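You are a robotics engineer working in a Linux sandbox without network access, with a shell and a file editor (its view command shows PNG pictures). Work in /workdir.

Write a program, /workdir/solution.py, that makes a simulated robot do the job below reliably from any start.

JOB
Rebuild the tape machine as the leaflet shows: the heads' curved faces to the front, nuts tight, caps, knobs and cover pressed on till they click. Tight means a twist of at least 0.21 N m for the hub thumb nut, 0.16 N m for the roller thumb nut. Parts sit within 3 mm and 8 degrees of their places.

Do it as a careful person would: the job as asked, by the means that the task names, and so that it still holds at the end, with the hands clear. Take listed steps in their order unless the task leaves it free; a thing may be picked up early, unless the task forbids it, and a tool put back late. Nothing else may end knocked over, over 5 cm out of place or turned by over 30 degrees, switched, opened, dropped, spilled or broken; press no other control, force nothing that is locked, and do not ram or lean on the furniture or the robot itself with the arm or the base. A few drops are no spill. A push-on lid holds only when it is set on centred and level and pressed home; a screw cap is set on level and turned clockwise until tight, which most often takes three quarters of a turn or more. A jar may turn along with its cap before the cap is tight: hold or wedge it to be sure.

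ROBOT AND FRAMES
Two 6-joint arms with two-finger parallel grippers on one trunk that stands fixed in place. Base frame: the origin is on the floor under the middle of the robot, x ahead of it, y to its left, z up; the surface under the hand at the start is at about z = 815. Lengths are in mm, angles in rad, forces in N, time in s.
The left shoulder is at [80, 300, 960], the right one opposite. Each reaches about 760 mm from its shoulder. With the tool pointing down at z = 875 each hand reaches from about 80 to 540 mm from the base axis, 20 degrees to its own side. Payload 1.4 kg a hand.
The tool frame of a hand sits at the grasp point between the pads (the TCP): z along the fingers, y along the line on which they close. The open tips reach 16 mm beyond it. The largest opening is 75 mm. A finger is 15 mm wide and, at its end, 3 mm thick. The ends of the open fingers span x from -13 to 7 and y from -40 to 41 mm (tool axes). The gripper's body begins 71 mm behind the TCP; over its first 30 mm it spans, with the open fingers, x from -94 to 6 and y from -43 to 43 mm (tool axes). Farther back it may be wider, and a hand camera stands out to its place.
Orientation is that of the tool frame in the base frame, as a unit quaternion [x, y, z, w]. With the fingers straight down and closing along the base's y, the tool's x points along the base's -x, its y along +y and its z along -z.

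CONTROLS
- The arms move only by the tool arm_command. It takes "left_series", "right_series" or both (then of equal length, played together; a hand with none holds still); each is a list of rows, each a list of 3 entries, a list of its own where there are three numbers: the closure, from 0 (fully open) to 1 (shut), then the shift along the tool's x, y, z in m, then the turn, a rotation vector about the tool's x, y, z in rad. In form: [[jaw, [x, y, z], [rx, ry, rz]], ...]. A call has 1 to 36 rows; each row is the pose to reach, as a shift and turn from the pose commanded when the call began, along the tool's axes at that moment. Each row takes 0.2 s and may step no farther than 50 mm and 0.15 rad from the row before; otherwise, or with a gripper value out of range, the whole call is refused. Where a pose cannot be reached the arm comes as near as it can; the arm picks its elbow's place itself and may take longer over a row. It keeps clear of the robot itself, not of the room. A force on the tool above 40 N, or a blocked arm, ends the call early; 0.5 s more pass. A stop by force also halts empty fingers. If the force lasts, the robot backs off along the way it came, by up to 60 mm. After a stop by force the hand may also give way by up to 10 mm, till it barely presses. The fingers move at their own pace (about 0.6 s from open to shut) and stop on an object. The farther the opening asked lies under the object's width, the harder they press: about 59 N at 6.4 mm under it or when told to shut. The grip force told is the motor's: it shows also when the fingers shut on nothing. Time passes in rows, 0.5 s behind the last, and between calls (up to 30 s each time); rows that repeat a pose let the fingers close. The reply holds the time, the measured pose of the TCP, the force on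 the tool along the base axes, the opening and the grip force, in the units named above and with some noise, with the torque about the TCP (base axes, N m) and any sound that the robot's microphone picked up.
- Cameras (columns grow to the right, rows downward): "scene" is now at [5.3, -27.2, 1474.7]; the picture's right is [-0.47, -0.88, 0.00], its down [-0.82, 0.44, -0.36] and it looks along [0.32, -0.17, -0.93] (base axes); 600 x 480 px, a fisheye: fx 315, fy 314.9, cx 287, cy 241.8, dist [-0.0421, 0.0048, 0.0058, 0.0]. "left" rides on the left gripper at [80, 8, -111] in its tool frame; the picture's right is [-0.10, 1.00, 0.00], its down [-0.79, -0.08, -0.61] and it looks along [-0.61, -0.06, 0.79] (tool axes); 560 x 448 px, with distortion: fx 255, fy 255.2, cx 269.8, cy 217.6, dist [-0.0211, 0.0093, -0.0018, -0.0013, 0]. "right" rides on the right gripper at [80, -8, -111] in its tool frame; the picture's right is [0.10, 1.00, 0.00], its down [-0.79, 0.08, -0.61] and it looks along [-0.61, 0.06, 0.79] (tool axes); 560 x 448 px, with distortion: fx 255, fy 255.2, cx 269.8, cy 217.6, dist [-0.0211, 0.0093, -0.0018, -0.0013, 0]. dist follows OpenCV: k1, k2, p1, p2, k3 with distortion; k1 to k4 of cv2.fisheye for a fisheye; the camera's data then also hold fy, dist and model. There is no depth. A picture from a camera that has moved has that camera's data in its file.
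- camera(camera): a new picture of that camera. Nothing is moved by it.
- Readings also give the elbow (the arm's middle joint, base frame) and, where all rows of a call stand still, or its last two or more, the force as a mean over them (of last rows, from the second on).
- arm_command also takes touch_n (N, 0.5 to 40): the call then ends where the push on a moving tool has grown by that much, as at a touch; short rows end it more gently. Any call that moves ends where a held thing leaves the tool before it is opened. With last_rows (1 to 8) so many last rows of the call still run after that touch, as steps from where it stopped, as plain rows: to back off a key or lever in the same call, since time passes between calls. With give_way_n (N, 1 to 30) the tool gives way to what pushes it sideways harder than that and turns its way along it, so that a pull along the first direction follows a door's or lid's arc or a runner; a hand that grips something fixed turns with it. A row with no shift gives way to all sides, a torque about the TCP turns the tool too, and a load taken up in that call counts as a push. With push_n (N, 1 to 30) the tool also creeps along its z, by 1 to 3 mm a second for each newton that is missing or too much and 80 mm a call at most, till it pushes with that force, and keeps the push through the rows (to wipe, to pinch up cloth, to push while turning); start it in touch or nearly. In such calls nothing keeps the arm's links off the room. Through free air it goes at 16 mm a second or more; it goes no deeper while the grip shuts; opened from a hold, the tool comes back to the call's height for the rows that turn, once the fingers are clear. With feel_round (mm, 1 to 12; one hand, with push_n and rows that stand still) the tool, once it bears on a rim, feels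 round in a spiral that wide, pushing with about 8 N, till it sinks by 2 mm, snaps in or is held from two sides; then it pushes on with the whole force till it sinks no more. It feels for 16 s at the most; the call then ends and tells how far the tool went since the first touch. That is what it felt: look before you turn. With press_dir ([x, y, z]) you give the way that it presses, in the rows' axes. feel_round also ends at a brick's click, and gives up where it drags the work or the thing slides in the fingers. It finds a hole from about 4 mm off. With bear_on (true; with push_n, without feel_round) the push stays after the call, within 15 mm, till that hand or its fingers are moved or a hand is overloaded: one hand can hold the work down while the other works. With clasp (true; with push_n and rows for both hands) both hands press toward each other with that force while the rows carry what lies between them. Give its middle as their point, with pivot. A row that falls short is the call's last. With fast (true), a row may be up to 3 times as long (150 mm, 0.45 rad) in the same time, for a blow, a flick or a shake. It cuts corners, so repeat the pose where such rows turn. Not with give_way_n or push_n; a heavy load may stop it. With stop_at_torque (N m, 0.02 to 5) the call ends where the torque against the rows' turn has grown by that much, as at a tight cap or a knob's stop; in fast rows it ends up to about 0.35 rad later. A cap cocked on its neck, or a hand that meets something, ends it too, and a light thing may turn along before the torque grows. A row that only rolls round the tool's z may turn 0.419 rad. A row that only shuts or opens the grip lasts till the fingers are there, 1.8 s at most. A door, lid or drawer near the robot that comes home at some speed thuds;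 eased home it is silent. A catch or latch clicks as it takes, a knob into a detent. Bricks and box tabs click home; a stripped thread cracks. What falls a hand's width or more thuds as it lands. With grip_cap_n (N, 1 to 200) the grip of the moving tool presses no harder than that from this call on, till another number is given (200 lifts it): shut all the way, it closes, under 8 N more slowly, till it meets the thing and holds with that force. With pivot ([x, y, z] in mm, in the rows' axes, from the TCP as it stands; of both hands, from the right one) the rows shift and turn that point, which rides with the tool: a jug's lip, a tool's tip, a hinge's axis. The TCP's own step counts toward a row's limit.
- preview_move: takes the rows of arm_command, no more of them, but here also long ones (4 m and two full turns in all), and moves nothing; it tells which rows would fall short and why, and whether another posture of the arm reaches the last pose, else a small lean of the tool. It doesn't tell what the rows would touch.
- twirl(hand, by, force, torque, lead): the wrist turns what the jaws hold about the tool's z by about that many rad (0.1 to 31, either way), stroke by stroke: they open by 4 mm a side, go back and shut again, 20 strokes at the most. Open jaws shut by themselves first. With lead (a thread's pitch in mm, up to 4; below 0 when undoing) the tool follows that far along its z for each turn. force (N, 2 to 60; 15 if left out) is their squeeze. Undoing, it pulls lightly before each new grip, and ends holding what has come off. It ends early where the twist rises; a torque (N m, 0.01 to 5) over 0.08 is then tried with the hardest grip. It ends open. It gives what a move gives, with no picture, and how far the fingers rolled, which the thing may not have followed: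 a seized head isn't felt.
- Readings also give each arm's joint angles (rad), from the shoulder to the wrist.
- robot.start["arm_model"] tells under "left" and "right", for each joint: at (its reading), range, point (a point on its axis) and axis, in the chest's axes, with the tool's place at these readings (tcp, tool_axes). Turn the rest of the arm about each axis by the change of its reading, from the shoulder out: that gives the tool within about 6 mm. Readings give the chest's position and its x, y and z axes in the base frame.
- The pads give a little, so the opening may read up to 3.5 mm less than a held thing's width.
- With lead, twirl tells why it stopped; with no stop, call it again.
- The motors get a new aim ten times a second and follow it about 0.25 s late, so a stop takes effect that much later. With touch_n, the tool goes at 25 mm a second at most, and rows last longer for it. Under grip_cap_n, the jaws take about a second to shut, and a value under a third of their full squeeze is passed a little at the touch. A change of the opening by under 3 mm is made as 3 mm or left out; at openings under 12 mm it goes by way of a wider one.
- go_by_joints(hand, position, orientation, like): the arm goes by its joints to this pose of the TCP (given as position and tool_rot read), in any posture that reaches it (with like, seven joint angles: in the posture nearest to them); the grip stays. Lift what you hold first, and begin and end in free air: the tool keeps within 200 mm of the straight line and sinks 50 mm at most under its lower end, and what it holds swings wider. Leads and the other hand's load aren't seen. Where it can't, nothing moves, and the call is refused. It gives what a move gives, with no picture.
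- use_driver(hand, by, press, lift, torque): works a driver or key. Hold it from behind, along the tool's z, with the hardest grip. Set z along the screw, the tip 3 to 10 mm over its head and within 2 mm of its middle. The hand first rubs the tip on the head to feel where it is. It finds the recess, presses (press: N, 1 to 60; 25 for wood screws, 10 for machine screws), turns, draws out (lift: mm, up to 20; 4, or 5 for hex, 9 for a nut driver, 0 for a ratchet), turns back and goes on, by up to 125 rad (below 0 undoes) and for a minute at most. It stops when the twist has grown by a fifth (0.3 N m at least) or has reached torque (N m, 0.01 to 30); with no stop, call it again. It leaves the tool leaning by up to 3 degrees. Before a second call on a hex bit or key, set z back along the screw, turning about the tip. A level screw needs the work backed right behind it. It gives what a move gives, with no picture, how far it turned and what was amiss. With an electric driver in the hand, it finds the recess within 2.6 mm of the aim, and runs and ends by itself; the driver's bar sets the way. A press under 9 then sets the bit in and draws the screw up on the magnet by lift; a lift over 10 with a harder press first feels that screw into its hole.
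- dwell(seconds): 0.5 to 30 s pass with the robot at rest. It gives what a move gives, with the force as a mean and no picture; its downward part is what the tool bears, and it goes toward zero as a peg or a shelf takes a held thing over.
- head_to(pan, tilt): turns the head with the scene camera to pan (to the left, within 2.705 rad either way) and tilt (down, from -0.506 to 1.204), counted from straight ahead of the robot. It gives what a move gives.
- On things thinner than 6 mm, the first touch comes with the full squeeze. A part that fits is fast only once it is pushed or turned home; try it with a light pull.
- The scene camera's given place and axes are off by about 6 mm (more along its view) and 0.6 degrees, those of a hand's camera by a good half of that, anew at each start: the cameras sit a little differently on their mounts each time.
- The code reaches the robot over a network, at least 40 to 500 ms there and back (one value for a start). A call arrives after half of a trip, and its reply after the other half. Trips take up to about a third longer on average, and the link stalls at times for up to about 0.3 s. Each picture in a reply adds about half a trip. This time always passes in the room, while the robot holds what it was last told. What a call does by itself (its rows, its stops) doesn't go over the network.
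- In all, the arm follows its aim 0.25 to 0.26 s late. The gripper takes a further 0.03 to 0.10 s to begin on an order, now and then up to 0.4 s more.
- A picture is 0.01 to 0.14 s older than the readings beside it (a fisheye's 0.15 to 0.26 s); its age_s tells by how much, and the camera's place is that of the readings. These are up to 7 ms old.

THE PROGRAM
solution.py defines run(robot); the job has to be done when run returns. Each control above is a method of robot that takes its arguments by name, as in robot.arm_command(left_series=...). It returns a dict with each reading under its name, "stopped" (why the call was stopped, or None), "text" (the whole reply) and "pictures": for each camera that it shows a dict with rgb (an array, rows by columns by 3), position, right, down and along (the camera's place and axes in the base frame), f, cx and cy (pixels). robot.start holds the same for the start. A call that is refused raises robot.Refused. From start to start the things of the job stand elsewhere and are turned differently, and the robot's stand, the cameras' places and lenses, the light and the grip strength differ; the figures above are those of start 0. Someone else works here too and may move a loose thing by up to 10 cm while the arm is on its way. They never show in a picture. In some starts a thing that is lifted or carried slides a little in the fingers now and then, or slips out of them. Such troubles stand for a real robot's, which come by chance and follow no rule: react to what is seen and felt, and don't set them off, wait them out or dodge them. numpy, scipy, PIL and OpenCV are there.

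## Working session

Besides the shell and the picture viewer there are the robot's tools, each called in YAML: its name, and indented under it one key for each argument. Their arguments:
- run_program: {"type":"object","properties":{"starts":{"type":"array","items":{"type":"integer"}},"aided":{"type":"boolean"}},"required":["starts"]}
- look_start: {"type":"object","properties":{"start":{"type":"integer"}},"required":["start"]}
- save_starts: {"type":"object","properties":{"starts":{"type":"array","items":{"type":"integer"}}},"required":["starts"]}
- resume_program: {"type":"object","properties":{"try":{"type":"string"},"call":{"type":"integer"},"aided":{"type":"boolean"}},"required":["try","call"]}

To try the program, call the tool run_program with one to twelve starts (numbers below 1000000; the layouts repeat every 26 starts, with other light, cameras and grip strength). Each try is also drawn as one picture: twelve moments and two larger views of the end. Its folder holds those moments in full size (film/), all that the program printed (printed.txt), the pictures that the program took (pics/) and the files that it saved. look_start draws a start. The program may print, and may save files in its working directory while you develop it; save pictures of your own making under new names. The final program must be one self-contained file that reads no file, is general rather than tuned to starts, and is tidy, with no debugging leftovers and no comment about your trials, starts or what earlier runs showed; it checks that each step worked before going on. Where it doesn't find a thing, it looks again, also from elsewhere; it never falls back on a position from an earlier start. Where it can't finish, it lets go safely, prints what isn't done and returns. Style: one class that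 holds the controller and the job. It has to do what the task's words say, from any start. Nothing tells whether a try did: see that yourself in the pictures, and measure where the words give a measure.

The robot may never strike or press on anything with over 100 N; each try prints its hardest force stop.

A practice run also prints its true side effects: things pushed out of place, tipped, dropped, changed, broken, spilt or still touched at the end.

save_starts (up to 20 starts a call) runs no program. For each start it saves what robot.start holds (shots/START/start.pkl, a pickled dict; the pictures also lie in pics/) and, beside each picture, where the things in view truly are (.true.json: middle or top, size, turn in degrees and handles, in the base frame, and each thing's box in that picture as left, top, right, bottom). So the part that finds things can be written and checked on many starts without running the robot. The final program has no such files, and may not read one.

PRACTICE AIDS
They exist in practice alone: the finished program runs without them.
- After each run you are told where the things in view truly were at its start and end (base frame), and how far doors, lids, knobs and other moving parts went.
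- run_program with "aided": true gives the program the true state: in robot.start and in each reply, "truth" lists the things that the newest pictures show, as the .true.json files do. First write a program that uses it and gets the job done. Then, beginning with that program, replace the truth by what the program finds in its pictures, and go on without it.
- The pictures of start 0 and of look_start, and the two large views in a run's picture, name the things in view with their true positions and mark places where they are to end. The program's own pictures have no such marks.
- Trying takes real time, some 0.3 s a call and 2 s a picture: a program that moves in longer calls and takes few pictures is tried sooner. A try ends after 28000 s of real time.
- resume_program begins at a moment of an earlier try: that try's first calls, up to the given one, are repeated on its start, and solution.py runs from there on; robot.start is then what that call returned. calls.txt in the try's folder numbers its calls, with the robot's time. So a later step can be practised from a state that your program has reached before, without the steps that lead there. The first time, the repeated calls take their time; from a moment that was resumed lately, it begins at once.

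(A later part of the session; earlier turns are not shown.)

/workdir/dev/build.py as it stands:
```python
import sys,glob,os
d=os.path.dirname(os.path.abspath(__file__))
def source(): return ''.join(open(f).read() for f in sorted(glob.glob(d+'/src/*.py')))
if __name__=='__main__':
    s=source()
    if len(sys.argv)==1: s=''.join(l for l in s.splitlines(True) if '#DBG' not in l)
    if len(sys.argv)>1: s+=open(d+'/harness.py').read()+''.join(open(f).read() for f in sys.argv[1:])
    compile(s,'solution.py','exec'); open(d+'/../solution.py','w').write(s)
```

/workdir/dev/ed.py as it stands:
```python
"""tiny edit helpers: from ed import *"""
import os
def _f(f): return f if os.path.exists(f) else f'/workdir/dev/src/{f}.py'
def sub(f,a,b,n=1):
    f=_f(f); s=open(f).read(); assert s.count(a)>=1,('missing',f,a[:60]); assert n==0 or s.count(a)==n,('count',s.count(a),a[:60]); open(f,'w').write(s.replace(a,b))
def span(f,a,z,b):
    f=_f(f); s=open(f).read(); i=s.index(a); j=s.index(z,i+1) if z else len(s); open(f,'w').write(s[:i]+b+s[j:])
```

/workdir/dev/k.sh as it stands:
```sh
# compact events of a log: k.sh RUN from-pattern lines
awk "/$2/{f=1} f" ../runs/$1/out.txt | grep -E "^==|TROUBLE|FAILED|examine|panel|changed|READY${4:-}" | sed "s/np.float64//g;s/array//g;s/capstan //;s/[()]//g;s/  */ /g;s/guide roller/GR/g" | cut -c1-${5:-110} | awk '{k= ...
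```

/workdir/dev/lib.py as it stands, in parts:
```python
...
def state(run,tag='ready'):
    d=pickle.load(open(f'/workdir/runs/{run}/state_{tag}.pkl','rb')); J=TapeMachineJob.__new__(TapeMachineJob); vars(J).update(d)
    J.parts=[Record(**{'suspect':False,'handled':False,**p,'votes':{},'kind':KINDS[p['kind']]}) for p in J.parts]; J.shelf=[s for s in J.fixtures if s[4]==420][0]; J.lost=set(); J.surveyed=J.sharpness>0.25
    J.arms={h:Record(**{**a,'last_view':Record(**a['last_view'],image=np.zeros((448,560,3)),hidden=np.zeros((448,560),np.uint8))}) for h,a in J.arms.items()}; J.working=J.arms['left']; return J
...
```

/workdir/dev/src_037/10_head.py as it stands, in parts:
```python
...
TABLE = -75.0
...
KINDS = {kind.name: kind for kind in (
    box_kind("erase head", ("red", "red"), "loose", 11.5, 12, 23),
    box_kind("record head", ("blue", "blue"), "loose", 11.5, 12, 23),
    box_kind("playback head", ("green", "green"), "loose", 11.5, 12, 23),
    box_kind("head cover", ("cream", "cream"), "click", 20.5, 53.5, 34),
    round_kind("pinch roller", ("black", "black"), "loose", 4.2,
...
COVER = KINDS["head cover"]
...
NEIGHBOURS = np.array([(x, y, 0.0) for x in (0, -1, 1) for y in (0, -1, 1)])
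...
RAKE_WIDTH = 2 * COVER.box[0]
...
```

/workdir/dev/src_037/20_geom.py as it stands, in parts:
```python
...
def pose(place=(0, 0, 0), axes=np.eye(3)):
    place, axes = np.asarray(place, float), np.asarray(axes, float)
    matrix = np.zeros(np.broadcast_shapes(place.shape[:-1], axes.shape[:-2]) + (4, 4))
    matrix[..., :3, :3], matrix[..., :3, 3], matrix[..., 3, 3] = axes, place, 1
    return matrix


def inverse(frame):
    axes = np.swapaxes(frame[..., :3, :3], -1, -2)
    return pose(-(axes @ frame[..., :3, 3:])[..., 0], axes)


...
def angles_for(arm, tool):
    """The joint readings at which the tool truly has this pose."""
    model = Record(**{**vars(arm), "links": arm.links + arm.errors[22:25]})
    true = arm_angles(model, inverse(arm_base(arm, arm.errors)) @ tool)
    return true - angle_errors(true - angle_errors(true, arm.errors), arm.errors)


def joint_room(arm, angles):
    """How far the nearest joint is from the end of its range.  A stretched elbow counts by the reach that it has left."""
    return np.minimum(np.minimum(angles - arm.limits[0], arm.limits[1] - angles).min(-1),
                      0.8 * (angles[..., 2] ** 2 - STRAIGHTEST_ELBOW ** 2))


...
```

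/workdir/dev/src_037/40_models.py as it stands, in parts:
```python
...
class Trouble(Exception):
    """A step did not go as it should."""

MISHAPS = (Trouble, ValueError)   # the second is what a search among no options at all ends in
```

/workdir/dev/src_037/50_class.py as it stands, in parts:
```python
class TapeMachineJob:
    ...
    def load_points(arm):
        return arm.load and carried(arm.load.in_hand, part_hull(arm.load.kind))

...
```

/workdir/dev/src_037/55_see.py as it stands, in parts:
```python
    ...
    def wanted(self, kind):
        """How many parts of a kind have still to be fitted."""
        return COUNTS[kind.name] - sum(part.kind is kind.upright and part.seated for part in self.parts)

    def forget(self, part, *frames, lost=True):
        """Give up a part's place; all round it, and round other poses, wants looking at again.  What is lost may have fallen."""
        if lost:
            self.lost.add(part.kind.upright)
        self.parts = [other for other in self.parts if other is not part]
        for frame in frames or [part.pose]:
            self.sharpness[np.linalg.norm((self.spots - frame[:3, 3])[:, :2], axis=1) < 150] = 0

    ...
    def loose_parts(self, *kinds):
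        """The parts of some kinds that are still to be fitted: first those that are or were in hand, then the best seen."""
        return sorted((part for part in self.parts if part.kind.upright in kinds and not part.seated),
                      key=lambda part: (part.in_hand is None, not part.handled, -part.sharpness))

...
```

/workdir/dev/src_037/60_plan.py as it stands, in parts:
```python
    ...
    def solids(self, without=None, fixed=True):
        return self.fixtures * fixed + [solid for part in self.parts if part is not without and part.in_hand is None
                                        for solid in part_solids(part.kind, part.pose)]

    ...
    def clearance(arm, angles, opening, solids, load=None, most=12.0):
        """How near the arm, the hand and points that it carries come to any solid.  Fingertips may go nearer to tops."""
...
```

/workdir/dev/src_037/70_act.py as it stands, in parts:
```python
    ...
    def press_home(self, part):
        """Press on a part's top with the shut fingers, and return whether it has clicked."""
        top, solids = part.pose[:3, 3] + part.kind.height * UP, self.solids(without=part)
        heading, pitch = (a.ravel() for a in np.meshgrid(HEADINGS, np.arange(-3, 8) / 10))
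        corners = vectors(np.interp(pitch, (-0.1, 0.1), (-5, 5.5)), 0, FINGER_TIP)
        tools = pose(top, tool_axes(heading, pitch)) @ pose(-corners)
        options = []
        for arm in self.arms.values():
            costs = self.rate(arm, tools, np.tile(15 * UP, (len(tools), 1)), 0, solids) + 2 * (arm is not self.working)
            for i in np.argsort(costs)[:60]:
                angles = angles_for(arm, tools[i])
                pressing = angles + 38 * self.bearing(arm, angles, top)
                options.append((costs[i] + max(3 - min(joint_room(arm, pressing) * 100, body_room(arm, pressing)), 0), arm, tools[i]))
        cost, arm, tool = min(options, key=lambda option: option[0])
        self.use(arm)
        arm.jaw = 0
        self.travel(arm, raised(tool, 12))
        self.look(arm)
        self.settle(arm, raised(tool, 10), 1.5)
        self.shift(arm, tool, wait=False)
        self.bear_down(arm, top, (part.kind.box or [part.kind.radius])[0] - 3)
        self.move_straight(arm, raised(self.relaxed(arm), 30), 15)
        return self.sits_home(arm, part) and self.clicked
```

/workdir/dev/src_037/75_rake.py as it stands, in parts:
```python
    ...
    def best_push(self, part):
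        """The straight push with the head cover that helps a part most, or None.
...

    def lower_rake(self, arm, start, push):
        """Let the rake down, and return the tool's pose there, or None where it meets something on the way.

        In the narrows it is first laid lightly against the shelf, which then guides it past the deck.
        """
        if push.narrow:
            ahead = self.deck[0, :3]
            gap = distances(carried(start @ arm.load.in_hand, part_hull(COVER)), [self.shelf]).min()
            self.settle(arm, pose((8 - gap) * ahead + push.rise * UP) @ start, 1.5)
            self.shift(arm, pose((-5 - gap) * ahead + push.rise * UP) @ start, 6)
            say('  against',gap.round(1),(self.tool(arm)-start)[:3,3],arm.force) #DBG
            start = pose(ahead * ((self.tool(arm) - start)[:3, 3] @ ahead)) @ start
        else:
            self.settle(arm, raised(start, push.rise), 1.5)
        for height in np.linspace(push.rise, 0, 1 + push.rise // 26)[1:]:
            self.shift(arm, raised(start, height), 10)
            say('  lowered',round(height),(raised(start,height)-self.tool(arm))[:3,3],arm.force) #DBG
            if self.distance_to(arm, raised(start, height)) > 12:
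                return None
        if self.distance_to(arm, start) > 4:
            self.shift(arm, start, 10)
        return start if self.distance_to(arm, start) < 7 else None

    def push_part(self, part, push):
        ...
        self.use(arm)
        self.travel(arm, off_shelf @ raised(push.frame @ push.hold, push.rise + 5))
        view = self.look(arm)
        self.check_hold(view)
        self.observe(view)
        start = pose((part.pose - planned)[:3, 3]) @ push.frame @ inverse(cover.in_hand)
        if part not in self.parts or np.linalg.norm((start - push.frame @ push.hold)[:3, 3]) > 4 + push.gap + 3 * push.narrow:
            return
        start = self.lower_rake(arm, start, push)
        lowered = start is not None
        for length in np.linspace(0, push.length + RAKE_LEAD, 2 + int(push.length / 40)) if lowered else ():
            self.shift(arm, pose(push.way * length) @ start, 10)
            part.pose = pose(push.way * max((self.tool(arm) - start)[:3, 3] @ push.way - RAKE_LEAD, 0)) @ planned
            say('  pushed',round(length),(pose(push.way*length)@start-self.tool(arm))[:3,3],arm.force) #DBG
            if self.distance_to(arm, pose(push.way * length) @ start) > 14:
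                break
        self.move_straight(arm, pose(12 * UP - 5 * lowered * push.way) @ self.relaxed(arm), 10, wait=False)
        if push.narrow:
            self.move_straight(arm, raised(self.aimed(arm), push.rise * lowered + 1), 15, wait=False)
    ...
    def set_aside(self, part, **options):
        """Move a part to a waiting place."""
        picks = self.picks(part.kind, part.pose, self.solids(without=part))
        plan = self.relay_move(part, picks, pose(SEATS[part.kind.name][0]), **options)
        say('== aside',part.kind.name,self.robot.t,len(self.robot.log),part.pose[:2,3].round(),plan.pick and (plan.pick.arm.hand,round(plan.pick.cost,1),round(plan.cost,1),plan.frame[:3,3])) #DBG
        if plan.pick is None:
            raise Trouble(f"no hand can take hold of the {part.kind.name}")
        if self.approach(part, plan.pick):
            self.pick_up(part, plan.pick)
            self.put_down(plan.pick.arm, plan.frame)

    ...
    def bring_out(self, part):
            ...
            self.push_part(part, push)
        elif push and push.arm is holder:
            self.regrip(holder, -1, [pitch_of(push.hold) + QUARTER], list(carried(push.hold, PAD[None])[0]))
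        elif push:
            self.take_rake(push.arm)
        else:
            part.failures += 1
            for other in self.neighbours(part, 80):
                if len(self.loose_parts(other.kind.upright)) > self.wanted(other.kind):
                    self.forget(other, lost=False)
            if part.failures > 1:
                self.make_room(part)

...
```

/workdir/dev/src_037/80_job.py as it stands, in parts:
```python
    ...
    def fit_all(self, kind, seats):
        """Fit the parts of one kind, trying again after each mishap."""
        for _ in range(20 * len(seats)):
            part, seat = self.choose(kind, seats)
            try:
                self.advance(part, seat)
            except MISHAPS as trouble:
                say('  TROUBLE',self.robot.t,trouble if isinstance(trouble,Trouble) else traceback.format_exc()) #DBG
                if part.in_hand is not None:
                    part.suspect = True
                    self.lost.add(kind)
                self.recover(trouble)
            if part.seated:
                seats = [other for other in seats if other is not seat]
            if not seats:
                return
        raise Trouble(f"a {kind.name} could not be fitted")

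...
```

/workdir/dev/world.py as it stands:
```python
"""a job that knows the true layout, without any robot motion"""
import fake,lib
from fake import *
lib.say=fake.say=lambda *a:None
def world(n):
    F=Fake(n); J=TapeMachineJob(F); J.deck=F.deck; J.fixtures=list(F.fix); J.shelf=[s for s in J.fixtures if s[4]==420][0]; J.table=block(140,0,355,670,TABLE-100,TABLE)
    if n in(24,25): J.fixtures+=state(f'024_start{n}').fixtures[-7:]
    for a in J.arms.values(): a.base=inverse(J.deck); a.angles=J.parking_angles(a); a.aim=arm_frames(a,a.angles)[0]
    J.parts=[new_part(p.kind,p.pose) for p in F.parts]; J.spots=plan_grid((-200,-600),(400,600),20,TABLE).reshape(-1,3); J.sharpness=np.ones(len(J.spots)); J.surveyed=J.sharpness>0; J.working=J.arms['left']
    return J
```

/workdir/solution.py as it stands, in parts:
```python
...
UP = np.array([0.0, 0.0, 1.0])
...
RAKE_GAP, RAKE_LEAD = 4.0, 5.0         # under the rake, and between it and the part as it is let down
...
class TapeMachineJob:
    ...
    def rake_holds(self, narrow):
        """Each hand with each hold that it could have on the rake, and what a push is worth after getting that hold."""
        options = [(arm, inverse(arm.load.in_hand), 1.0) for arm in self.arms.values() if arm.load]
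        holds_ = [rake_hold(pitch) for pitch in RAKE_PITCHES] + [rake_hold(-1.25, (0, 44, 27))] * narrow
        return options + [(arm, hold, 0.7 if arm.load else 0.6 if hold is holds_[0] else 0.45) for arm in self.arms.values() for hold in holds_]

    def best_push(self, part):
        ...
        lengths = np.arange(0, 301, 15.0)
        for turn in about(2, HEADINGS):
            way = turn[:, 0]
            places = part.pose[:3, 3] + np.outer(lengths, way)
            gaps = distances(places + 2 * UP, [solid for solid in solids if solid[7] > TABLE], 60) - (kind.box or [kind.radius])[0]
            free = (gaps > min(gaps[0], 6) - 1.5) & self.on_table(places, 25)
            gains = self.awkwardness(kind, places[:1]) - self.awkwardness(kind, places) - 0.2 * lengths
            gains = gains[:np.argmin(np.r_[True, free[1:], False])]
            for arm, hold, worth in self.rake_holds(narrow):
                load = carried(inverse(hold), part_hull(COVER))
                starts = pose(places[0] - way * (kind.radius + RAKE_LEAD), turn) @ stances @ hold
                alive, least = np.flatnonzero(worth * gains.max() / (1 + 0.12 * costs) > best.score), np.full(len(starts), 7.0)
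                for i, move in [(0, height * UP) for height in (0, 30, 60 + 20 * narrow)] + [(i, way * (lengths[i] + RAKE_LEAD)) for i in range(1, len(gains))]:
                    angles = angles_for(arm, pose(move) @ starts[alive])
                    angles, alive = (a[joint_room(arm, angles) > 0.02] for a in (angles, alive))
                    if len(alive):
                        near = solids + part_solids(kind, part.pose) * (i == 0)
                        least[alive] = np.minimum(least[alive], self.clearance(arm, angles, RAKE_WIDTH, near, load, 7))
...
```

```bash
cd /workdir/dev; cat src/55_see.py | grep -v '#DBG'
```

```text
    # ------------------------------------------------------------------------------------------- what is on the table

    @staticmethod
    def sought(part):
        """Whether a part is told by its colours.  Those on the machine, and those known to have fallen, go by their edges."""
        return part.in_hand is None and part.seat is None and part.pose[2, 3] < TABLE + 30 and (part.suspect or part.kind is part.kind.upright)

    def blockers(self, view):
        """All that may hide a loose part in a picture."""
        solids = [solid for solid in self.fixtures if solid[7] > TABLE] + [
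            solid for part in self.parts if part.in_hand is None and not self.sought(part) for solid in part_solids(part.kind, part.pose)]
        for arm in self.arms.values():
            joints = carried(arm.base, arm_frames(arm, arm.angles)[1])
            hand = carried(self.tool(arm), np.array([(-20, 0, -25), (-45, 0, -90), (60, 0, -115)], float))
            for x, y, z in np.vstack([*np.linspace(joints[:-1], joints[1:], 4), hand]):
                if np.linalg.norm((x, y, z) - view.pose[:3, 3]) > 220 or arm is not view.arm:
                    solids.append(block(x, y, 60, 60, z - 55, z + 55))
        return solids

    def observe(self, view):
        """Bring the list of things on the table up to date with a picture.  Returns those that it shows."""
        if not read_colours(view, self.table, self.blockers(view)):
            return []
        eye, reach, shown = view.pose[:3, 3], view.focal[0] * (4.0 if view.fisheye else 2.2), []
        ranges = np.linalg.norm(self.spots - eye, axis=1)
        clear = (sample(view.depth, project(view, self.spots + 10 * UP)) > ranges - 10) & (ranges < reach)
        self.sharpness = np.maximum(self.sharpness, clear * view.focal[0] / ranges)
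        self.surveyed |= self.sharpness > 0.25
        loose = [part for part in self.parts if self.sought(part)]
        fallen = [shape for kind in KINDS.values() if kind in self.lost and self.wanted(kind) for shape in FALLEN[kind]]
        for matches in find_parts(view, self.spots[ranges < reach], [*KINDS.values(), *fallen]):
            best = max(matches, key=lambda match: match.score)
            gaps = [apart(part, best) for part in loose]
            part = loose[np.argmin(gaps)] if min(gaps, default=1) < 1 else new_part(best.kind, best.pose, bool(self.lost))
            matches = matches if part.suspect else matches[:len(KINDS)]
            for match in matches:
                match.share = match.score > 0.3 * best.score and self.fit_standing(view, part, match.pose, (3, 3, 1, 0.15), match.kind).share
                match.worth = max(match.score / best.score, 0) + 1.5 * match.share
            matches.sort(key=lambda match: match.worth)
            known = part in self.parts and part.kind.upright is matches[-1].kind.upright
            if matches[-1].share < (0.3 if known else 0.5) or part in shown or not self.on_table(best.pose[None, :3, 3], 20)[0]:
                continue
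            shown.append(part)
            if part not in self.parts:
                self.parts.append(part)
            distance = np.linalg.norm(best.pose[:3, 3] - eye)
            sharpness = best.shown / best.whole * view.focal[0] / distance
            by_kind = {match.kind.upright: match for match in matches}
            for kind, match in by_kind.items():
                part.votes[kind] = part.votes.get(kind, 0) + sharpness ** 3 * match.worth
            match = by_kind[max(by_kind, key=lambda kind: part.votes[kind] * (1 if self.wanted(kind) else 0.75))]
            sharpness *= (best.shown / best.whole) ** 2 * (1 if view.located or distance < 260 else 0.3)
            if sharpness > 0.6 * part.sharpness or match.kind.upright is not part.kind.upright:
                part.kind, part.pose, part.sharpness = match.kind, match.pose, max(sharpness, part.sharpness)
        for part in loose:
            distance = np.linalg.norm(part.pose[:3, 3] - eye)
            if part not in shown and view.focal[0] / distance > min(0.7, part.sharpness):
                spots = project(view, carried(part.pose, FACES[part.kind][:, :3]))
                visible = sample(view.open.astype(np.float32), spots) > 0.9
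                if (visible.mean() > 0.5 and sample(view.explained, spots)[visible].mean() > 0.8
                        and self.fit_standing(view, part, part.pose, (3, 3, 1, 0.15)).share < 0.65):
                    self.forget(part, lost=False)
        return shown

    def wanted(self, kind):
        """How many parts of a kind have still to be fitted."""
        return COUNTS[kind.name] - sum(part.kind is kind.upright and part.seated for part in self.parts)

    def forget(self, part, *frames, lost=True):
        """Give up a part's place; all round it, and round other poses, wants looking at again.  What is lost may have fallen."""
        if lost:
            self.lost.add(part.kind.upright)
        self.parts = [other for other in self.parts if other is not part]
        for frame in frames or [part.pose]:
            self.sharpness[np.linalg.norm((self.spots - frame[:3, 3])[:, :2], axis=1) < 150] = 0

    def survey_with_head(self):
        for arm in self.arms.values():
            self.park(arm)
        views = [self.look_with_head(np.arctan2(*self.deck[1::-1, 3]) / 2 + pan, 0.95) for pan in (-0.45, 0.45, 0)]
        for view in views:
            self.locate(view, np.diag([8] * 3 + [0.015] * 3) ** 2)
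        if self.spots is None:
            readable = [view for view in views if read_colours(view, self.table, self.blockers(view))]
            self.table, solids = find_furnishings(readable, self.shelf)
            self.fixtures += solids
            spots = plan_grid((-400, -800), (500, 800), 4, TABLE).reshape(-1, 3)
            spots = spots[self.on_table(spots, 6) & (self.reaches(spots).min(0) < 800)]
            self.spots = spots[distances(spots + 10 * UP, self.fixtures, 8) > 4]
            self.sharpness, self.surveyed = np.zeros(len(self.spots)), np.zeros(len(self.spots), bool)
            self.bare_panel = panel_tones(views[-1])
        for view in views:
            self.observe(view)
        return views[-1]

    def search_panel(self, view, kind):
        """Look closely for a lost part where the panel has changed since the start and no known part stands."""
        change = panel_tones(view) - self.bare_panel
        change = cv2.GaussianBlur(np.linalg.norm(change - np.median(change, (0, 1)), axis=-1), (0, 0), 2.5)
        known = outlines(view, [carried(part.pose, part_hull(part.kind)) for part in self.parts if part.in_hand is None], 3)
        change[sample(known, project(view, PANEL_GRID)) > 0] = 0
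        while change.max() > 0.25 and len(self.loose_parts(kind)) < self.wanted(kind):
            near = np.linalg.norm(PANEL_GRID - PANEL_GRID.reshape(-1, 3)[np.argmax(change)], axis=-1) < 2 * kind.radius + 10
            part = new_part(kind, pose(np.average(PANEL_GRID[near], 0, change[near] ** 2) * (1, 1, 0)), True)
            self.parts.append(part)
            if self.examine(part) < 0.55:
                self.parts.remove(part)
            change[near] = 0

    def in_doubt(self, part):
        return part.suspect and part.kind.upright in self.lost and part.seat is None

    def examine(self, part):
        """Tell from close pictures how a part lies that may have fallen.  Returns the share of its edges that shows."""
        kind, rounds = part.kind.upright, []
        guesses = [(shape, axes) for shape in (kind, *FALLEN[kind]) for axes in about(2, np.arange(12 if shape.box else 1) * np.pi / 6)]
        for _ in range(3):
            view = self.look_at(part)
            if self.sought(part):
                self.observe(view)
            if part not in self.parts or part.kind.upright is not kind:
                return 0.0
            spreads, places = (4, 4, np.clip(view.doubt[2], 0.4, 3.0), 0.15), part.pose[:3, 3] + 6 * NEIGHBOURS
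            rounds.append([max((self.fit_standing(view, part, pose(place, axes), spreads, shape) for place in places),
                               key=lambda fit: fit.merit) for shape, axes in guesses])
            best = np.argmax(np.sum([[fit.merit for fit in fits] for fits in rounds], 0) * [1 + 0.1 * (shape is kind) for shape, _ in guesses])
            fit = max((fits[best] for fits in rounds), key=lambda fit: fit.merit)
            part.kind, part.pose = guesses[best][0], pose((*fit.pose[:2, 3], part.pose[2, 3]), fit.pose[:3, :3])
        part.suspect, part.sharpness = False, max(part.sharpness, 0.6)
        return np.mean(sorted(fits[best].share for fits in rounds)[1:])

    def on_table(self, points, margin):
        """Whether points lie a margin in from the table's edges; an edge that the shelf hides needs none."""
        x, y, yaw, deep, wide = self.table[:5]
        inside = ((deep, wide) - np.abs((points - (x, y, 0)) @ about(2, yaw))[..., :2]).min(-1)
        return inside > margin * (distances(points * (1, 1, 0), [self.shelf], 30) > 20)

    def viewpoints(self, arm):
        """Joint angles at which a hand stands in free air with its camera looking down."""
        if arm.viewpoints is None:
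            swing, bend, rise, pitch, yaw, roll = np.random.default_rng(0).uniform(
                (-1.1, 0, 0.1, -0.5, -0.5, -1.95), (1.1, 1, 0.9, 1.1, 0.5, 1.95), (9000, 6)).T
            elbow = 0.45 + 1.7 * bend ** 2
            angles = vectors(swing, np.pi / 2 - rise - elbow / 2, elbow, rise - elbow / 2 - np.pi / 2 - pitch, yaw, roll)
            tools = true_tool(arm, angles)
            angles = angles[(joint_room(arm, angles) > 0.08) & (arm.side * carried(self.deck, tools[:, :3, 3])[:, 1] > -120)
                            & (tools[:, 2, 3] > 65) & (tools[:, 2, 3] < 330) & ((tools @ arm.mount)[:, 2, 2] < -0.35)]
            arm.viewpoints = angles[self.clearance(arm, angles, FULL_OPENING, self.fixtures, most=40) > 22][:2500]
        return arm.viewpoints

    def look_for(self, points, wanted=0.0, arms=None):
        """Take the picture that adds most to the sharpness, in pixels per mm, with which points have been seen."""
        options = []
        for arm in arms or self.arms.values():
            angles, view, load = self.viewpoints(arm), arm.last_view, self.load_points(arm)
            opening = arm.opening if arm.load else FULL_OPENING
            cameras = self.camera_pose(arm, angles, arm.errors)
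            eyes, lens = cameras[:, None, :3, 3], Record(**{**vars(view), "pose": np.eye(4)})
            lens.hidden = outlines(lens, [carried(inverse(arm.mount), body) for body in gripper_bodies(opening) + [load] * bool(arm.load)], 15)
            lens.hidden[:20] = lens.hidden[:, :20] = lens.hidden[:, -20:] = 1
            seen = in_sight(lens, carried(inverse(cameras), points)) & unblocked(points, eyes, self.walls(), 4)
            sharpness = np.minimum(view.focal[0] / np.linalg.norm(points - eyes, axis=-1), 1.2) * unit(eyes - points)[..., 2] ** 0.3
            gains = (seen * np.maximum(sharpness - wanted, 0)).sum(1)
            gains *= 1 + 0.3 * in_sight(lens, carried(inverse(cameras), DECK_CORNERS)).mean(1) + 0.1 * (arm is self.working)
            best = np.argsort(-gains)[:300]
            best = best[np.argmax(self.clearance(arm, angles[best], opening, self.solids(), load, 20) > 15)]
            options.append((gains[best], arm, best))
        _, arm, index = max(options, key=lambda option: option[0])
        angles, arm.viewpoints = arm.viewpoints[index], np.delete(arm.viewpoints, index, 0)
        self.use(arm)
        arm.jaw = 0 if arm.load else FULL_OPENING
        self.travel(arm, true_tool(arm, angles))
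        return self.look(arm)

    def survey_with_hands(self):
        """Look once at what has been seen worst."""
        urgent = np.flatnonzero(self.sharpness < 0.2)
        chosen = np.r_[urgent[::1 + len(urgent) // 250], np.arange(0, len(self.spots), 1 + len(self.spots) // 150)]
        self.observe(self.look_for(self.spots[chosen] + 12 * UP, self.sharpness[chosen]))

    def look_at(self, part, arm=None):
        return self.look_for(carried(part.pose, part_hull(part.kind)[::5] * (1, 1, 0.5) + part.kind.height / 2 * UP), arms=arm and [arm])

    def loose_parts(self, *kinds):
        """The parts of some kinds that are still to be fitted: first those that are or were in hand, then the best seen."""
        return sorted((part for part in self.parts if part.kind.upright in kinds and not part.seated),
                      key=lambda part: (part.in_hand is None, not part.handled, -part.sharpness))

    def take_stock(self, *kinds):
        """Look about till enough parts of these kinds are known.  Things of which there are too many are looked at first."""
        inspected = []
        for attempt in range(40):
            missing = [kind.name for kind in kinds if len(self.loose_parts(kind)) < self.wanted(kind)]
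            if not missing:
                return
            doubtful = [part for part in self.loose_parts(*KINDS.values()) if part not in inspected and part.seat is None
                        and len(self.loose_parts(part.kind.upright)) > self.wanted(part.kind)]
            if attempt % 13 == (0 if len(kinds) == 1 else 12):
                if attempt:
                    self.sharpness *= 0.3
                    self.lost.update(KINDS[name] for name in missing)
                view = self.survey_with_head()
                for kind in kinds:
                    if kind in self.lost:
                        self.search_panel(view, kind)
            elif doubtful:
                inspected.append(min(doubtful, key=lambda part: part.sharpness))
                self.observe(self.look_at(inspected[-1]))
            else:
                self.survey_with_hands()
        if not all(self.loose_parts(kind) for kind in kinds):
            raise Trouble(f"no {missing[0]} was found")
```

```bash
cd /workdir/dev; grep -n "def new_part" -A8 src/*.py | cut -c1-220; cat src/50_class.py | grep -v '#DBG' | sed -n 1,140p
```

```text
src/40_models.py:110:def new_part(kind, frame, suspect=False):
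src/40_models.py-111-    """A thing that has been seen.  Its votes tell how well each kind has fitted it; a suspect may have fallen over."""
src/40_models.py-112-    return Record(kind=kind, pose=frame, in_hand=None, seat=None, seated=False, handy=False, moves=0, failures=0,
src/40_models.py-113-                  votes={}, sharpness=0.0, suspect=suspect, handled=False)
src/40_models.py-114-
src/40_models.py-115-
src/40_models.py-116-def apart(first, second):
src/40_models.py-117-    """Under 1 where two sightings lie so near that they must be of one thing."""
src/40_models.py-118-    small, large = sorted((first, second), key=lambda thing: thing.kind.radius)

class TapeMachineJob:
    """The controller of both arms and the job they do."""

    def __init__(self, robot):
        self.robot = robot
        self.arms = {hand: self.describe_arm(hand) for hand in HANDS}
        self.parts, self.lost = [], set()
        self.fixtures = machine_solids() + [block(0, 0, 2000, 2000, TABLE - 100, TABLE)]
        self.table = self.fixtures[-1]
        self.deck = self.shelf = self.working = self.spots = self.sharpness = self.surveyed = self.bare_panel = None
        self.clicked = False
        self.note_readings(robot.start)
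        for arm in self.arms.values():
            arm.aim = arm.told = arm.reading

    # ------------------------------------------------------------------------------------------------------ readings

    def describe_arm(self, hand):
        start = self.robot.start
        model = start["arm_model"][hand]
        used = [0, 1, 3, 4, 5, 6]
        points = np.array(model["point"])[used] + start["chest position"]
        axes = unit(np.array(model["axis"])[used])
        tool = pose(np.add(model["tcp"], start["chest position"]),
                    Rotation.from_matrix(np.transpose(model["tool_axes"])).as_matrix())
        wrist = points[4] + axes[4] * ((points[5] - points[4]) @ axes[4])
        arm = Record(hand=hand, side=1 if hand == "left" else -1, foot=np.r_[points[0, :2], points[1, 2]],
                     shoulder=np.linalg.norm((points[1] - points[0])[:2]),
                     links=np.linalg.norm(np.diff([*points[1:4], wrist], axis=0), axis=1),
                     hand_offset=(tool[:3, 3] - wrist) @ tool[:3, :3], mount=from_twist(CAMERA_MOUNTS[hand]),
                     base=pose((0, 0, -PANEL_HEIGHT)), errors=0 * ARM_ERRORS, spread=np.diag(ARM_ERRORS ** 2),
                     sightings=[], finger_sightings=[], offset=np.eye(4), jaw=FULL_OPENING, load=None, width=0.0,
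                     rows=[], bias=np.eye(4), fell_short=False, viewpoints=None, last_view=None)
        senses = np.sign([axes[0, 2], 1, 1, 1, axes[4] @ np.cross(axes[3], points[3] - wrist), -axes[5] @ tool[:3, 2]])
        ends = np.array(model["range"])[used].T - np.array(model["at"])[used]
        arm.limits = np.sort(arm_angles(arm, tool) + senses * ends, axis=0)
        arm.limits[0, 2] = STRAIGHTEST_ELBOW
        return arm

    def note_readings(self, reply):
        for hand, arm in self.arms.items():
            arm.reading = pose(reply[hand + "_position"], Rotation.from_quat(reply[hand + "_tool_rot"]).as_matrix())
            arm.angles = arm_angles(arm, arm.reading)
            arm.opening = reply[hand + "_gripper_width"]
            arm.force, arm.moment = np.array(reply[hand + "_contact_force"]), np.array(reply[hand + "_moment"])
        self.clicked |= any(sound in reply["text"].partition("heard")[2] for sound in ("snap", "click"))
        return reply

    @staticmethod
    def tool(arm):
        return arm.offset @ true_tool(arm, arm.angles)

    @staticmethod
    def aimed(arm):
        """Where the tool would truly be if the arm stood just as it was last told."""
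        return true_tool(arm, arm_angles(arm, arm.aim))

    @staticmethod
    def relaxed(arm):
        """The pose to ask for to take all strain off the arm."""
        return true_tool(arm, arm.angles)

    def distance_to(self, arm, goal):
        return np.linalg.norm((goal - self.tool(arm))[:3, 3])

    def holder(self):
        return next((arm for arm in self.arms.values() if arm.load), None)

    def held_pose(self, arm):
        return self.tool(arm) @ arm.load.in_hand

    @staticmethod
    def load_points(arm):
        return arm.load and carried(arm.load.in_hand, part_hull(arm.load.kind))

    # -------------------------------------------------------------------------------------------------------- motion

    def send(self, arm, aims, wait=True, may_stop=False, **options):
        """Play poses of the base frame, one a row.  Without wait they are kept back, to go out with the next ones.

        Returns whether the robot stopped short of their end.
        """
        arm.rows += [(float(1 - arm.jaw / FULL_OPENING), aim) for aim in aims]
        arm.aim = aims[-1]
        while wait and arm.rows:
            twists = to_twist(inverse(arm.told) @ np.array([aim for _, aim in arm.rows[:36]]))
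            count = np.argmax(np.r_[np.linalg.norm(twists[:, 3:], axis=1), np.inf] > 2.95)
            rows, arm.rows = arm.rows[:count], arm.rows[count:]
            series = [[jaw, (twist[:3] / 1000).tolist(), twist[3:].tolist()] for (jaw, _), twist in zip(rows, twists)]
            try:
                reply = self.note_readings(self.robot.arm_command(**{arm.hand + "_series": series}, **options))
            except self.robot.Refused as refusal:
                arm.rows, arm.aim = [], arm.told
                raise Trouble(f"a move was refused: {refusal}")
            arm.told = rows[-1][1]
            arm.fell_short |= "out of reach" in reply["text"]
            if reply["stopped"]:
                arm.rows, arm.aim, arm.told = [], arm.reading, arm.reading
                if may_stop:
                    return True
                raise Trouble(reply["stopped"])
        return False

    def follow(self, arm, path, pace=45.0, ending=(), **options):
        """Run through joint angles, given close together, at up to pace mm a row, easing in and out.

        The ending holds joint angles for rows that follow as they are.
        """
        aims = np.concatenate([[arm.aim], arm_frames(arm, within_reach(arm, path))[0]])
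        steps = to_twist(inverse(aims[:-1]) @ aims[1:])
        costs = np.maximum(np.linalg.norm(steps[:, :3], axis=1) / pace,
                           np.linalg.norm(steps[:, 3:], axis=1) / np.minimum(0.4 if options.get("fast") else 0.14, pace / 200))
        covered = np.r_[0, np.cumsum(costs + 1e-9)]
        speeds = np.r_[0.5, np.ones(max(0, int(np.ceil(covered[-1] - 1.35)))), 0.6, 0.25]
        marks = np.interp(np.cumsum(speeds) / speeds.sum() * covered[-1], covered, np.arange(len(covered)))
        index = np.minimum(marks.astype(int), len(steps) - 1)
        rows = aims[index] @ from_twist(steps[index] * (marks - index)[:, None])
        return self.send(arm, np.concatenate([rows, arm_frames(arm, within_reach(arm, np.reshape(ending, (-1, 6))))[0]]), **options)

    def move_straight(self, arm, goal, pace=25.0, shake=False, **options):
        """With shake, a dying shake at the end frees the joints from their friction."""
        path = angles_for(arm, between(self.aimed(arm), goal, np.linspace(0.1, 1, 10)))
        ending = path[-1] + np.outer([1.5, 1.5, -1.1, -1.1, 0.8, 0.8, -0.5, -0.5, 0.25, 0], DITHER) if shake else ()
        return self.follow(arm, path, pace, ending, **options)

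    def note_bias(self, arm):
        """Note by how much the arm's aim lies off its tool, while that stands in free air."""
        arm.bias = self.aimed(arm) @ inverse(self.tool(arm))

    def shift(self, arm, goal, pace=12.0, **options):
        """Move by as much as the tool truly is from a goal."""
        self.note_bias(arm)
        return self.move_straight(arm, arm.bias @ goal, pace, **options)

    def settle(self, arm, goal, tolerance):
        """Bring the tool to a pose in free air, exactly above all in x and y."""
        for attempt in range(4):
            miss = (goal - self.tool(arm))[:3, 3]
            if np.hypot(*miss[:2]) < tolerance and abs(miss[2]) < 4 or attempt == 3:
```

```bash
cd /workdir/dev; export OMP_NUM_THREADS=1; cat > /tmp/e.py <<'E'
from ed import *
sub('40_models','moves=0, failures=0,\n                  votes','moves=0, failures=0,\n                  misses=0, votes')
sub('40_models','MISHAPS = (Trouble, ValueError)   # the second is what a search among no options at all ends in',
    'MISHAPS = (Trouble, ValueError, IndexError)   # the last two are what a search among no options at all ends in')
sub('80_job','f"a {kind.name} could not be fitted"','f"the {kind.name} could not be fitted"')
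sub('55_see','    def survey_with_head(self):','''    def mistrust(self, part):
        """Forget a part that is in the way or beyond reach, where more of its kind are known than there can be."""
        if len(self.loose_parts(part.kind.upright)) > self.wanted(part.kind) and not part.handled:
            self.forget(part, lost=False)

    def survey_with_head(self):''')
sub('75_rake','''                if len(self.loose_parts(other.kind.upright)) > self.wanted(other.kind):
                    self.forget(other, lost=False)
''','''                self.mistrust(other)
''')
sub('75_rake','''        if plan.pick is None:
            raise Trouble(f"no hand can take hold''','''        if plan.pick is None:
            self.mistrust(part)
            raise Trouble(f"no hand can take hold''')
sub('75_rake','''    def lower_rake(self''','''    def sidestep(self, arm, start, misses):
        """After the rake has come down on top of something, it is let down a little aside, where there is most room."""
        starts = pose(3 * NEIGHBOURS[1:]) @ start
        angles = angles_for(arm, starts)
        gaps = self.clearance(arm, angles, RAKE_WIDTH, self.solids(), self.load_points(arm)) - 100 * (joint_room(arm, angles) < 0.005)
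        return starts[np.argsort(-gaps)[(misses - 1) % 3]] if misses else start

    def lower_rake(self''')
sub('75_rake','''        start = self.lower_rake(arm, start, push)
        lowered = start is not None
''','''        start = self.lower_rake(arm, self.sidestep(arm, start, part.misses), push)
        lowered = start is not None
        part.misses = 0 if lowered else part.misses + 1
''')
E
PYTHONPATH=.:$PYTHONPATH python3 /tmp/e.py && cat > /tmp/a.py <<'E'
from world import *
import lib
J=world(9); S=lib.state('037_start243')
for h,a in J.arms.items(): a.errors=S.arms[h].errors
g=min(J.loose_parts(KINDS['guide roller']),key=lambda p:abs(p.pose[1,3])); g.pose=pose((154,12,TABLE))
r=min(J.loose_parts(KINDS['reel table']),key=lambda p:abs(p.pose[1,3])); r.pose=pose((164,-42,TABLE))
b=J.best_push(r); c=J.loose_parts(COVER)[0]; c.in_hand=inverse(b.hold); b.arm.load=c
s=b.frame@b.hold; print(b.gap,b.way,b.frame[:3,3])
for m in range(5):
    t=J.sidestep(b.arm,s,m); a=angles_for(b.arm,t[None])
    print(m,(t-s)[:3,3].round(1),J.clearance(b.arm,a,RAKE_WIDTH,J.solids(),J.load_points(b.arm)).round(1),joint_room(b.arm,a).round(3))
E
PYTHONPATH=.:$PYTHONPATH python3 /tmp/a.py
```

```text
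1.318919374617046 [ 0.26 -0.97  0.  ] [170.75  21.67 -15.43]
0 [0. 0. 0.] [1.4] [0.34]
1 [-3.  3.  0.] [2.4] [0.36]
2 [ 0. -3.  0.] [2.1] [0.36]
3 [-3.  0.  0.] [1.8] [0.38]
4 [-3.  3.  0.] [2.4] [0.36]
```

```bash
cd /workdir/dev; f(){ sed "s/np.float64//g;s/array//g;s/[()]//g;s/  */ /g;s/guide roller/GR/g" | cut -c1-135; }; awk '/TROUBLE 243.2/{f=1} {a[NR]=$0} f&&!d{for(i=NR-8;i<NR;i++)print a[i]; d=1} f' ../runs/037_start253/out.txt | grep -vE "pushed|lowered|settle" | f | head -34
```

```text
 held 66 False [ 1. -0.4 -0.9] [ 0.3 0.4 0.3 -0.8] 90 100 
== push reel table 219.5 69 [ 179. -152.] 'right', -0.62, False, [-0.26, -0.97], 120.0, 52, 7.0, [-0.19, -0.28, 0.94]
== rake right 219.5 69 [-119. -420. -75.] 0.6216638005019309
 measure 71 False [2.6 2.8 2. ] [ 3.9 3.1 -0.7] 74 107
 measure 74 False [3.2 3. 2.1] [ 2.9 -4.6 -15.4] 86 103
 down [ 10.08 -3.54 -16.44]
 TROUBLE 243.2 the fingers did not come down round the head cover
== push reel table 244.9 78 [ 179. -152.] 'right', -0.62, False, [-0.26, -0.97], 120.0, 52, 7.0, [-0.19, -0.28, 0.94]
== rake right 244.9 78 [-104. -428. -75.] 0.5084541995175207
 measure 80 False [1.9 2.3 1.6] [-3.2 -0.3 -3.8] 42 74
 measure 83 False [2.2 2.8 1.7] [ 1.5 12. -12.5] 52 65
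 down [ 3.43 13.26 -21.3 ]
 TROUBLE 266.3 the fingers did not come down round the head cover
== push reel table 268.0 87 [ 179. -152.] 'right', -0.62, False, [-0.26, -0.97], 120.0, 52, 7.0, [-0.19, -0.28, 0.94]
== rake right 268.0 87 [-110. -403. -75.] 0.47799606554270346
 search ['head cover'] 0 5384
== push reel table 288.1 100 [ 179. -152.] 'right', -0.62, False, [-0.26, -0.97], 120.0, 52, 7.0, [-0.19, -0.28, 0.94]
 examine 101 True head cover [ 0 0 -1] [-111. -427. -75.] 0.1 57 140 T[-9. 11. 8.] 32
 examine 103 True head cover [0 0 1] [-109. -414. -75.] 0.1 30 117 T[-11. -2. 8.] 32
 examine 105 False head cover [0 0 1] [-116. -414. -75.] 0.2 66 112 T[-4. -2. 8.] 32
== push reel table 320.7 106 [ 179. -152.] 'right', -0.62, False, [-0.26, -0.97], 120.0, 52, 7.0, [-0.19, -0.28, 0.94]
== rake right 320.7 106 [-116. -414. -75.] 0.48120534069349163
 measure 107 False [1.5 1.8 1.5] [-9.3 6.6 20.6] 53 74
 measure 110 False [1.6 1.8 1.5] [ 2.7 -13.5 4. ] 73 90
 down [ 3.61 -12.96 2.53]
 grip 0.0 41.0 [ -0.88 6.04 -10.73]
 TROUBLE 350.4 what the fingers met is not as wide as the head cover
 search ['head cover'] 0 5158
== push reel table 368.0 127 [ 179. -152.] 'right', -0.62, False, [-0.26, -0.97], 120.0, 52, 7.0, [-0.19, -0.28, 0.94]
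 examine 128 False head cover [0 0 1] [ -81. -415. -75.] -0.2 127 135 T[0. 1. 0.] 0
 examine 130 False head cover [0 0 1] [ -81. -415. -75.] -0.2 117 117 T[0. 1. 0.] 0
 examine 132 False head cover [0 0 1] [ -81. -415. -75.] -0.2 117 117 T[0. 1. 0.] 0
== push reel table 400.2 133 [ 179. -152.] 'right', -0.62, False, [-0.26, -0.97], 120.0, 52, 7.0, [-0.19, -0.28, 0.94]
== rake right 400.2 133 [ -81. -415. -75.] 0.7291373861974726
```

```bash
cd /workdir/dev; export OMP_NUM_THREADS=1; sed -i 's/(misses - 1) % 3\]\]/(misses - 1) % 5]]/' src/75_rake.py; python3 build.py; cd ..; wc solution.py; grep -nE "DBG|say\(|traceback|truth|open\(|pickle|start [0-9]|layout|trial|run [0-9]" solution.py | head; awk '{ if (length($0)>150) n++; if (length($0)>m) m=length($0)} END {print n, m}' solution.py; python3 - <<'E'
import ast,re
src=open('/workdir/solution.py').read(); t=ast.parse(src)
names=[n.name for n in ast.walk(t) if isinstance(n,(ast.FunctionDef,ast.ClassDef))]
for n in t.body:
    if isinstance(n,ast.Assign):
        for x in ast.walk(n):
            if isinstance(x,ast.Name) and isinstance(x.ctx,ast.Store): names.append(x.id)
print('unused:',[n for n in set(names) if len(re.findall(r'\b'+n+r'\b',src))<2])
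# locals assigned but never read
for f in ast.walk(t):
    if isinstance(f,ast.FunctionDef):
        st={x.id for x in ast.walk(f) if isinstance(x,ast.Name) and isinstance(x.ctx,ast.Store)}|{a.arg for a in f.args.args}
        ld={x.id for x in ast.walk(f) if isinstance(x,ast.Name) and isinstance(x.ctx,ast.Load)}
        u=st-ld-{'_','self'}
        if u: print(f.name,u)
import builtins
glob={n.name for n in t.body if isinstance(n,(ast.FunctionDef,ast.ClassDef))}|set(names)|{'np','cv2','suppress','gaussian_filter','gaussian_filter1d','cKDTree','Rotation'}
allst={x.id for x in ast.walk(t) if isinstance(x,ast.Name) and isinstance(x.ctx,ast.Store)}|{a.arg for a in ast.walk(t) if isinstance(a,ast.arg)}|{h.name for h in ast.walk(t) if isinstance(h,ast.ExceptHandler)}
print('undefined:',{x.id for x in ast.walk(t) if isinstance(x,ast.Name) and isinstance(x.ctx,ast.Load)}-glob-allst-set(dir(builtins)))
E
```

```text
  2585  18247 149364 solution.py
447:            trials = values + np.vstack([0 * nudges, np.diag(nudges)])
448:            misses = ((found - project(view, carried(frame_for(trials), edges[:, :3]))) * normals).sum(-1)
470:        trials = best[random.integers(len(best), size=count)]
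471:        trials = trials + scale * random.normal(size=trials.shape) @ np.linalg.cholesky(spread).T
472:        spots = project(view, carried(frame_for(trials), edges[:, :3]))
476:        best = trials[np.argsort(-np.clip(match, 0, 0.6).sum(1))[:kept]]
1705:            trials = angles_for(arm, pose(CLIMB_STEPS[:, :3]) @ tool @ from_twist(CLIMB_STEPS * (0, 0, 0, 1, 1, 1)))
1707:                      - 100 * np.maximum(0.1 - joint_room(arm, trials), 0))
1708:            if np.argmax(scores) or gaps_at(trials[:1])[0] < 10:
1709:                scores += 2 * np.minimum(gaps_at(trials), 10)
1 160
unused: []
press_home {'cost'}
undefined: set()
```

```bash
cd /workdir/dev; sed -i 's/\btrials\b/guesses/g' src/30_cam.py src/60_plan.py; sed -i 's/        cost, arm, tool = min(options, key=lambda option: option\[0\])/        _, arm, tool = min(options, key=lambda option: option[0])/' src/70_act.py; grep -n "guesses" src/30_cam.py src/60_plan.py | cut -c1-110; python3 build.py; awk 'length($0)>150 {print FILENAME": "FNR": "$0}' src/*.py | grep -v DBG; cat src/20_geom.py src/30_cam.py src/40_models.py src/45_find.py | grep -v DBG | grep -E '#|"""' | cut -c1-150 | sed 's/^ *//' | head -120
```

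```text
src/30_cam.py:140:            guesses = values + np.vstack([0 * nudges, np.diag(nudges)])
src/30_cam.py:141:            misses = ((found - project(view, carried(frame_for(guesses), edges[:, :3]))) * n
src/30_cam.py:163:        guesses = best[random.integers(len(best), size=count)]
src/30_cam.py:164:        guesses = guesses + scale * random.normal(size=guesses.shape) @ np.linalg.cholesky(s
src/30_cam.py:165:        spots = project(view, carried(frame_for(guesses), edges[:, :3]))
src/30_cam.py:169:        best = guesses[np.argsort(-np.clip(match, 0, 0.6).sum(1))[:kept]]
src/60_plan.py:166:            guesses = angles_for(arm, pose(CLIMB_STEPS[:, :3]) @ tool @ from_twist(CLIMB_ST
src/60_plan.py:168:                      - 100 * np.maximum(0.1 - joint_room(arm, guesses), 0))
src/60_plan.py:169:            if np.argmax(scores) or gaps_at(guesses[:1])[0] < 10:
src/60_plan.py:170:                scores += 2 * np.minimum(gaps_at(guesses), 10)
src/60_plan.py:171:            path.append(guesses[np.argmax(scores)])
src/75_rake.py: 52:                 for i, move in [(0, height * UP) for height in (0, 30, 60 + 20 * narrow)] + [(i, way * (lengths[i] + RAKE_LEAD)) for i in range(1, len(gains))]:
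# ---------------------------------------------------------------------------------------------------------- geometry
"""Rotation matrices about the x (0), y (1) or z (2) axis."""
"""Points given in a frame, in the coordinates that the frame itself is given in."""
"""Poses on the straight way from one pose to another."""
"""Fingers down, then tipped by pitch toward heading; they close on a level line."""
# -------------------------------------------------------------------------------------------------------- kinematics
# An arm's angles are: swing, shoulder, elbow, wrist pitch, wrist yaw, roll.
"""The tool's pose, and the places of shoulder, elbow and the two wrist joints, in the base frame."""
"""The angles that bring the tool to a pose, or as near as the stretched arm gets."""
"""How far the joints truly stand from their readings: zero offsets, and sag by the levers of the arm's weight."""
"""The tool's pose in the deck's frame when the joints read these angles."""
"""The joint readings at which the tool truly has this pose."""
"""How far the nearest joint is from the end of its range.  A stretched elbow counts by the reach that it has left."""
"""How far the hand is from where the robot would hold it off its own body."""
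# ----------------------------------------------------------------------------------------------------------- cameras
"""Where points given in the camera's own frame appear in its picture."""
"""A mask of what convex bodies, each given by its corners, cover in the picture."""
# ------------------------------------------------------------------------------------------------------ edge fitting
# An edge sample is a row of: place (3), direction along the edge (3), direction to its outer side (3), the weights of
# red, green and blue in what rises toward that side (3; all 0: any change of colour), and 1 for a thin dark line.
"""The edges of the deck that are seen from a place, sampled the more closely the nearer they are."""
"""The samples' pixels and outward normals, for edges given in a frame."""
"""Along each normal: how far off the edge lies, in pixels, and how strong it is."""
"""Fit parameters, expected at 0 with a covariance of spread, so that a body's edges lie on those in the picture.
"""
"""A first guess for fit_edges when the body may be far from where it is expected."""
# ------------------------------------------------------------------------------------------------------------ solids
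# A solid is an upright box with rounded corners: x, y, yaw, half depth, half width, corner radius, foot, top.
"""How far points are from the nearest solid, up to a limit; below 0 inside."""
"""How far rays run before they enter one of the solids, each taken as a box."""
"""Whether points are seen from a place.  What lies within the slack in front of a point doesn't count."""
"""The case, its keys, the head plate, the meters, the tabs that fix it to the table, and the posts."""
"""Points round a part's foot and top."""
# ------------------------------------------------------------------------------------------------------------- parts
"""Points round a part's outline when it is turned by these axes."""
"""The pose of a part, turned by these axes, that rests on the ground with its middle over the origin."""
"""The ways in which a part may lie after a fall, each as a kind of its own.  One with a flange lies aslant."""
"""A part's pose, with its size changed about its middle: outlines never show a size quite truly."""
"""A thing that has been seen.  Its votes tell how well each kind has fitted it; a suspect may have fallen over."""
"""Under 1 where two sightings lie so near that they must be of one thing."""
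"""The x of a head's curved face."""
"""The edges of an upright prism, its corners given clockwise, that are seen from a place."""
"""The edges of a part that are seen from a place in its frame."""
"""The outline and the creases of a turned part that are seen from a place."""
# ----------------------------------------------------------------------------------------------------------- gripper
FINGER = np.array([  # along the tool's z: the x of the finger's sloping edge, and its thickness
"""The fingers' outlines as the hand's own camera sees them."""
"""Convex pieces that cover the gripper in its camera's picture."""
"""Points on the shut fingers, each with the side (1 or -1) that it opens to."""
"""How wide a part is between pads that close across a heading in its frame."""
"""Tool poses in a part's frame, their ways out, the widths gripped, and whether both pads get hold of it."""
"""Tool poses, each raised so far that its fingertips clear the ground by a gap."""
"""The tool's pose on the head cover when that is held by one end, to serve as a rake."""
"""Poses of the cover, hanging just over the table, whose lower end pushes along x at the origin; and their costs."""
"""How far above its seat a part's foot comes clear of what it is set over."""
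"""The height of the touches that have not sunk in."""
"""A step did not go as it should."""
MISHAPS = (Trouble, ValueError, IndexError)   # the last two are what a search among no options at all ends in
# ---------------------------------------------------------------------------------------------------- finding things
"""Spots on a part that may show, as rows of place (3), normal (3), area and the number of their paint."""
"""Colours as brightness, redness and greenness."""
"""How likely tones, taken against the table's, are for a paint: its middle tone and its spread."""
"""Spots on a head, as rows of place (3), normal (3) and 1 where they are coloured, 0 where they are steel."""
"""How much more of its colour a head shows on its body than on its steel face, where a pose has these."""
"""How well a fit shows a part."""
"""The direction in which every other pixel of every other row looks."""
"""Note for each pixel how far it can see, whether it shows bare table or case, and how much it speaks for each paint."""
"""For a part at each of the poses: how much the colours speak for it, the area that shows, and its whole area."""
"""The pose near some places at which a part fits the colours best."""
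"""What stands at any of the places: for each thing, the best match of each of the kinds."""
"""The leaflet leans back on its stand; the frame lies in the middle of its front edge."""
"""The table's top, which may run on under the robot's shelf, and as solids the leaflet and the other large things on it."""
"""1 where the pictures show no bare table, -1 where they do, 0 where they can't tell."""
```

```bash
cd /workdir/dev; export OMP_NUM_THREADS=1; sed -i 's/\bguesses\b/options/g' src/60_plan.py; cat > /tmp/e.py <<'E'
from ed import *
sub('75_rake','''                for i, move in [(0, height * UP) for height in (0, 30, 60 + 20 * narrow)] + [(i, way * (lengths[i] + RAKE_LEAD)) for i in range(1, len(gains))]:
''','''                for i, move in moves:
''')
sub('75_rake','''            for arm, hold, worth in self.rake_holds(narrow):
''','''            moves = [(0, height * UP) for height in (0, 30, 60 + 20 * narrow)]
            moves += [(i, way * (lengths[i] + RAKE_LEAD)) for i in range(1, len(gains))]
            for arm, hold, worth in self.rake_holds(narrow):
''')
E
PYTHONPATH=.:$PYTHONPATH python3 /tmp/e.py && python3 t108.py 11:036_start219:1 6:036_start214:1 | cut -c1-200 && python3 build.py && cp ../solution.py final_038.py && rm -rf src_038 && cp -r src src_038 && python3 -c "import ast;ast.parse(open('../solution.py').read())" && tail -4 ../solution.py && grep -c DBG ../solution.py
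```

```text
11 219 0 24s pinch[174,-57]r-0.6 reel [184,57]r-0.6 ok
6 214 0 22s recor[-154,169]l-1.4 ok


def run(robot):
    TapeMachineJob(robot).run()
0
```

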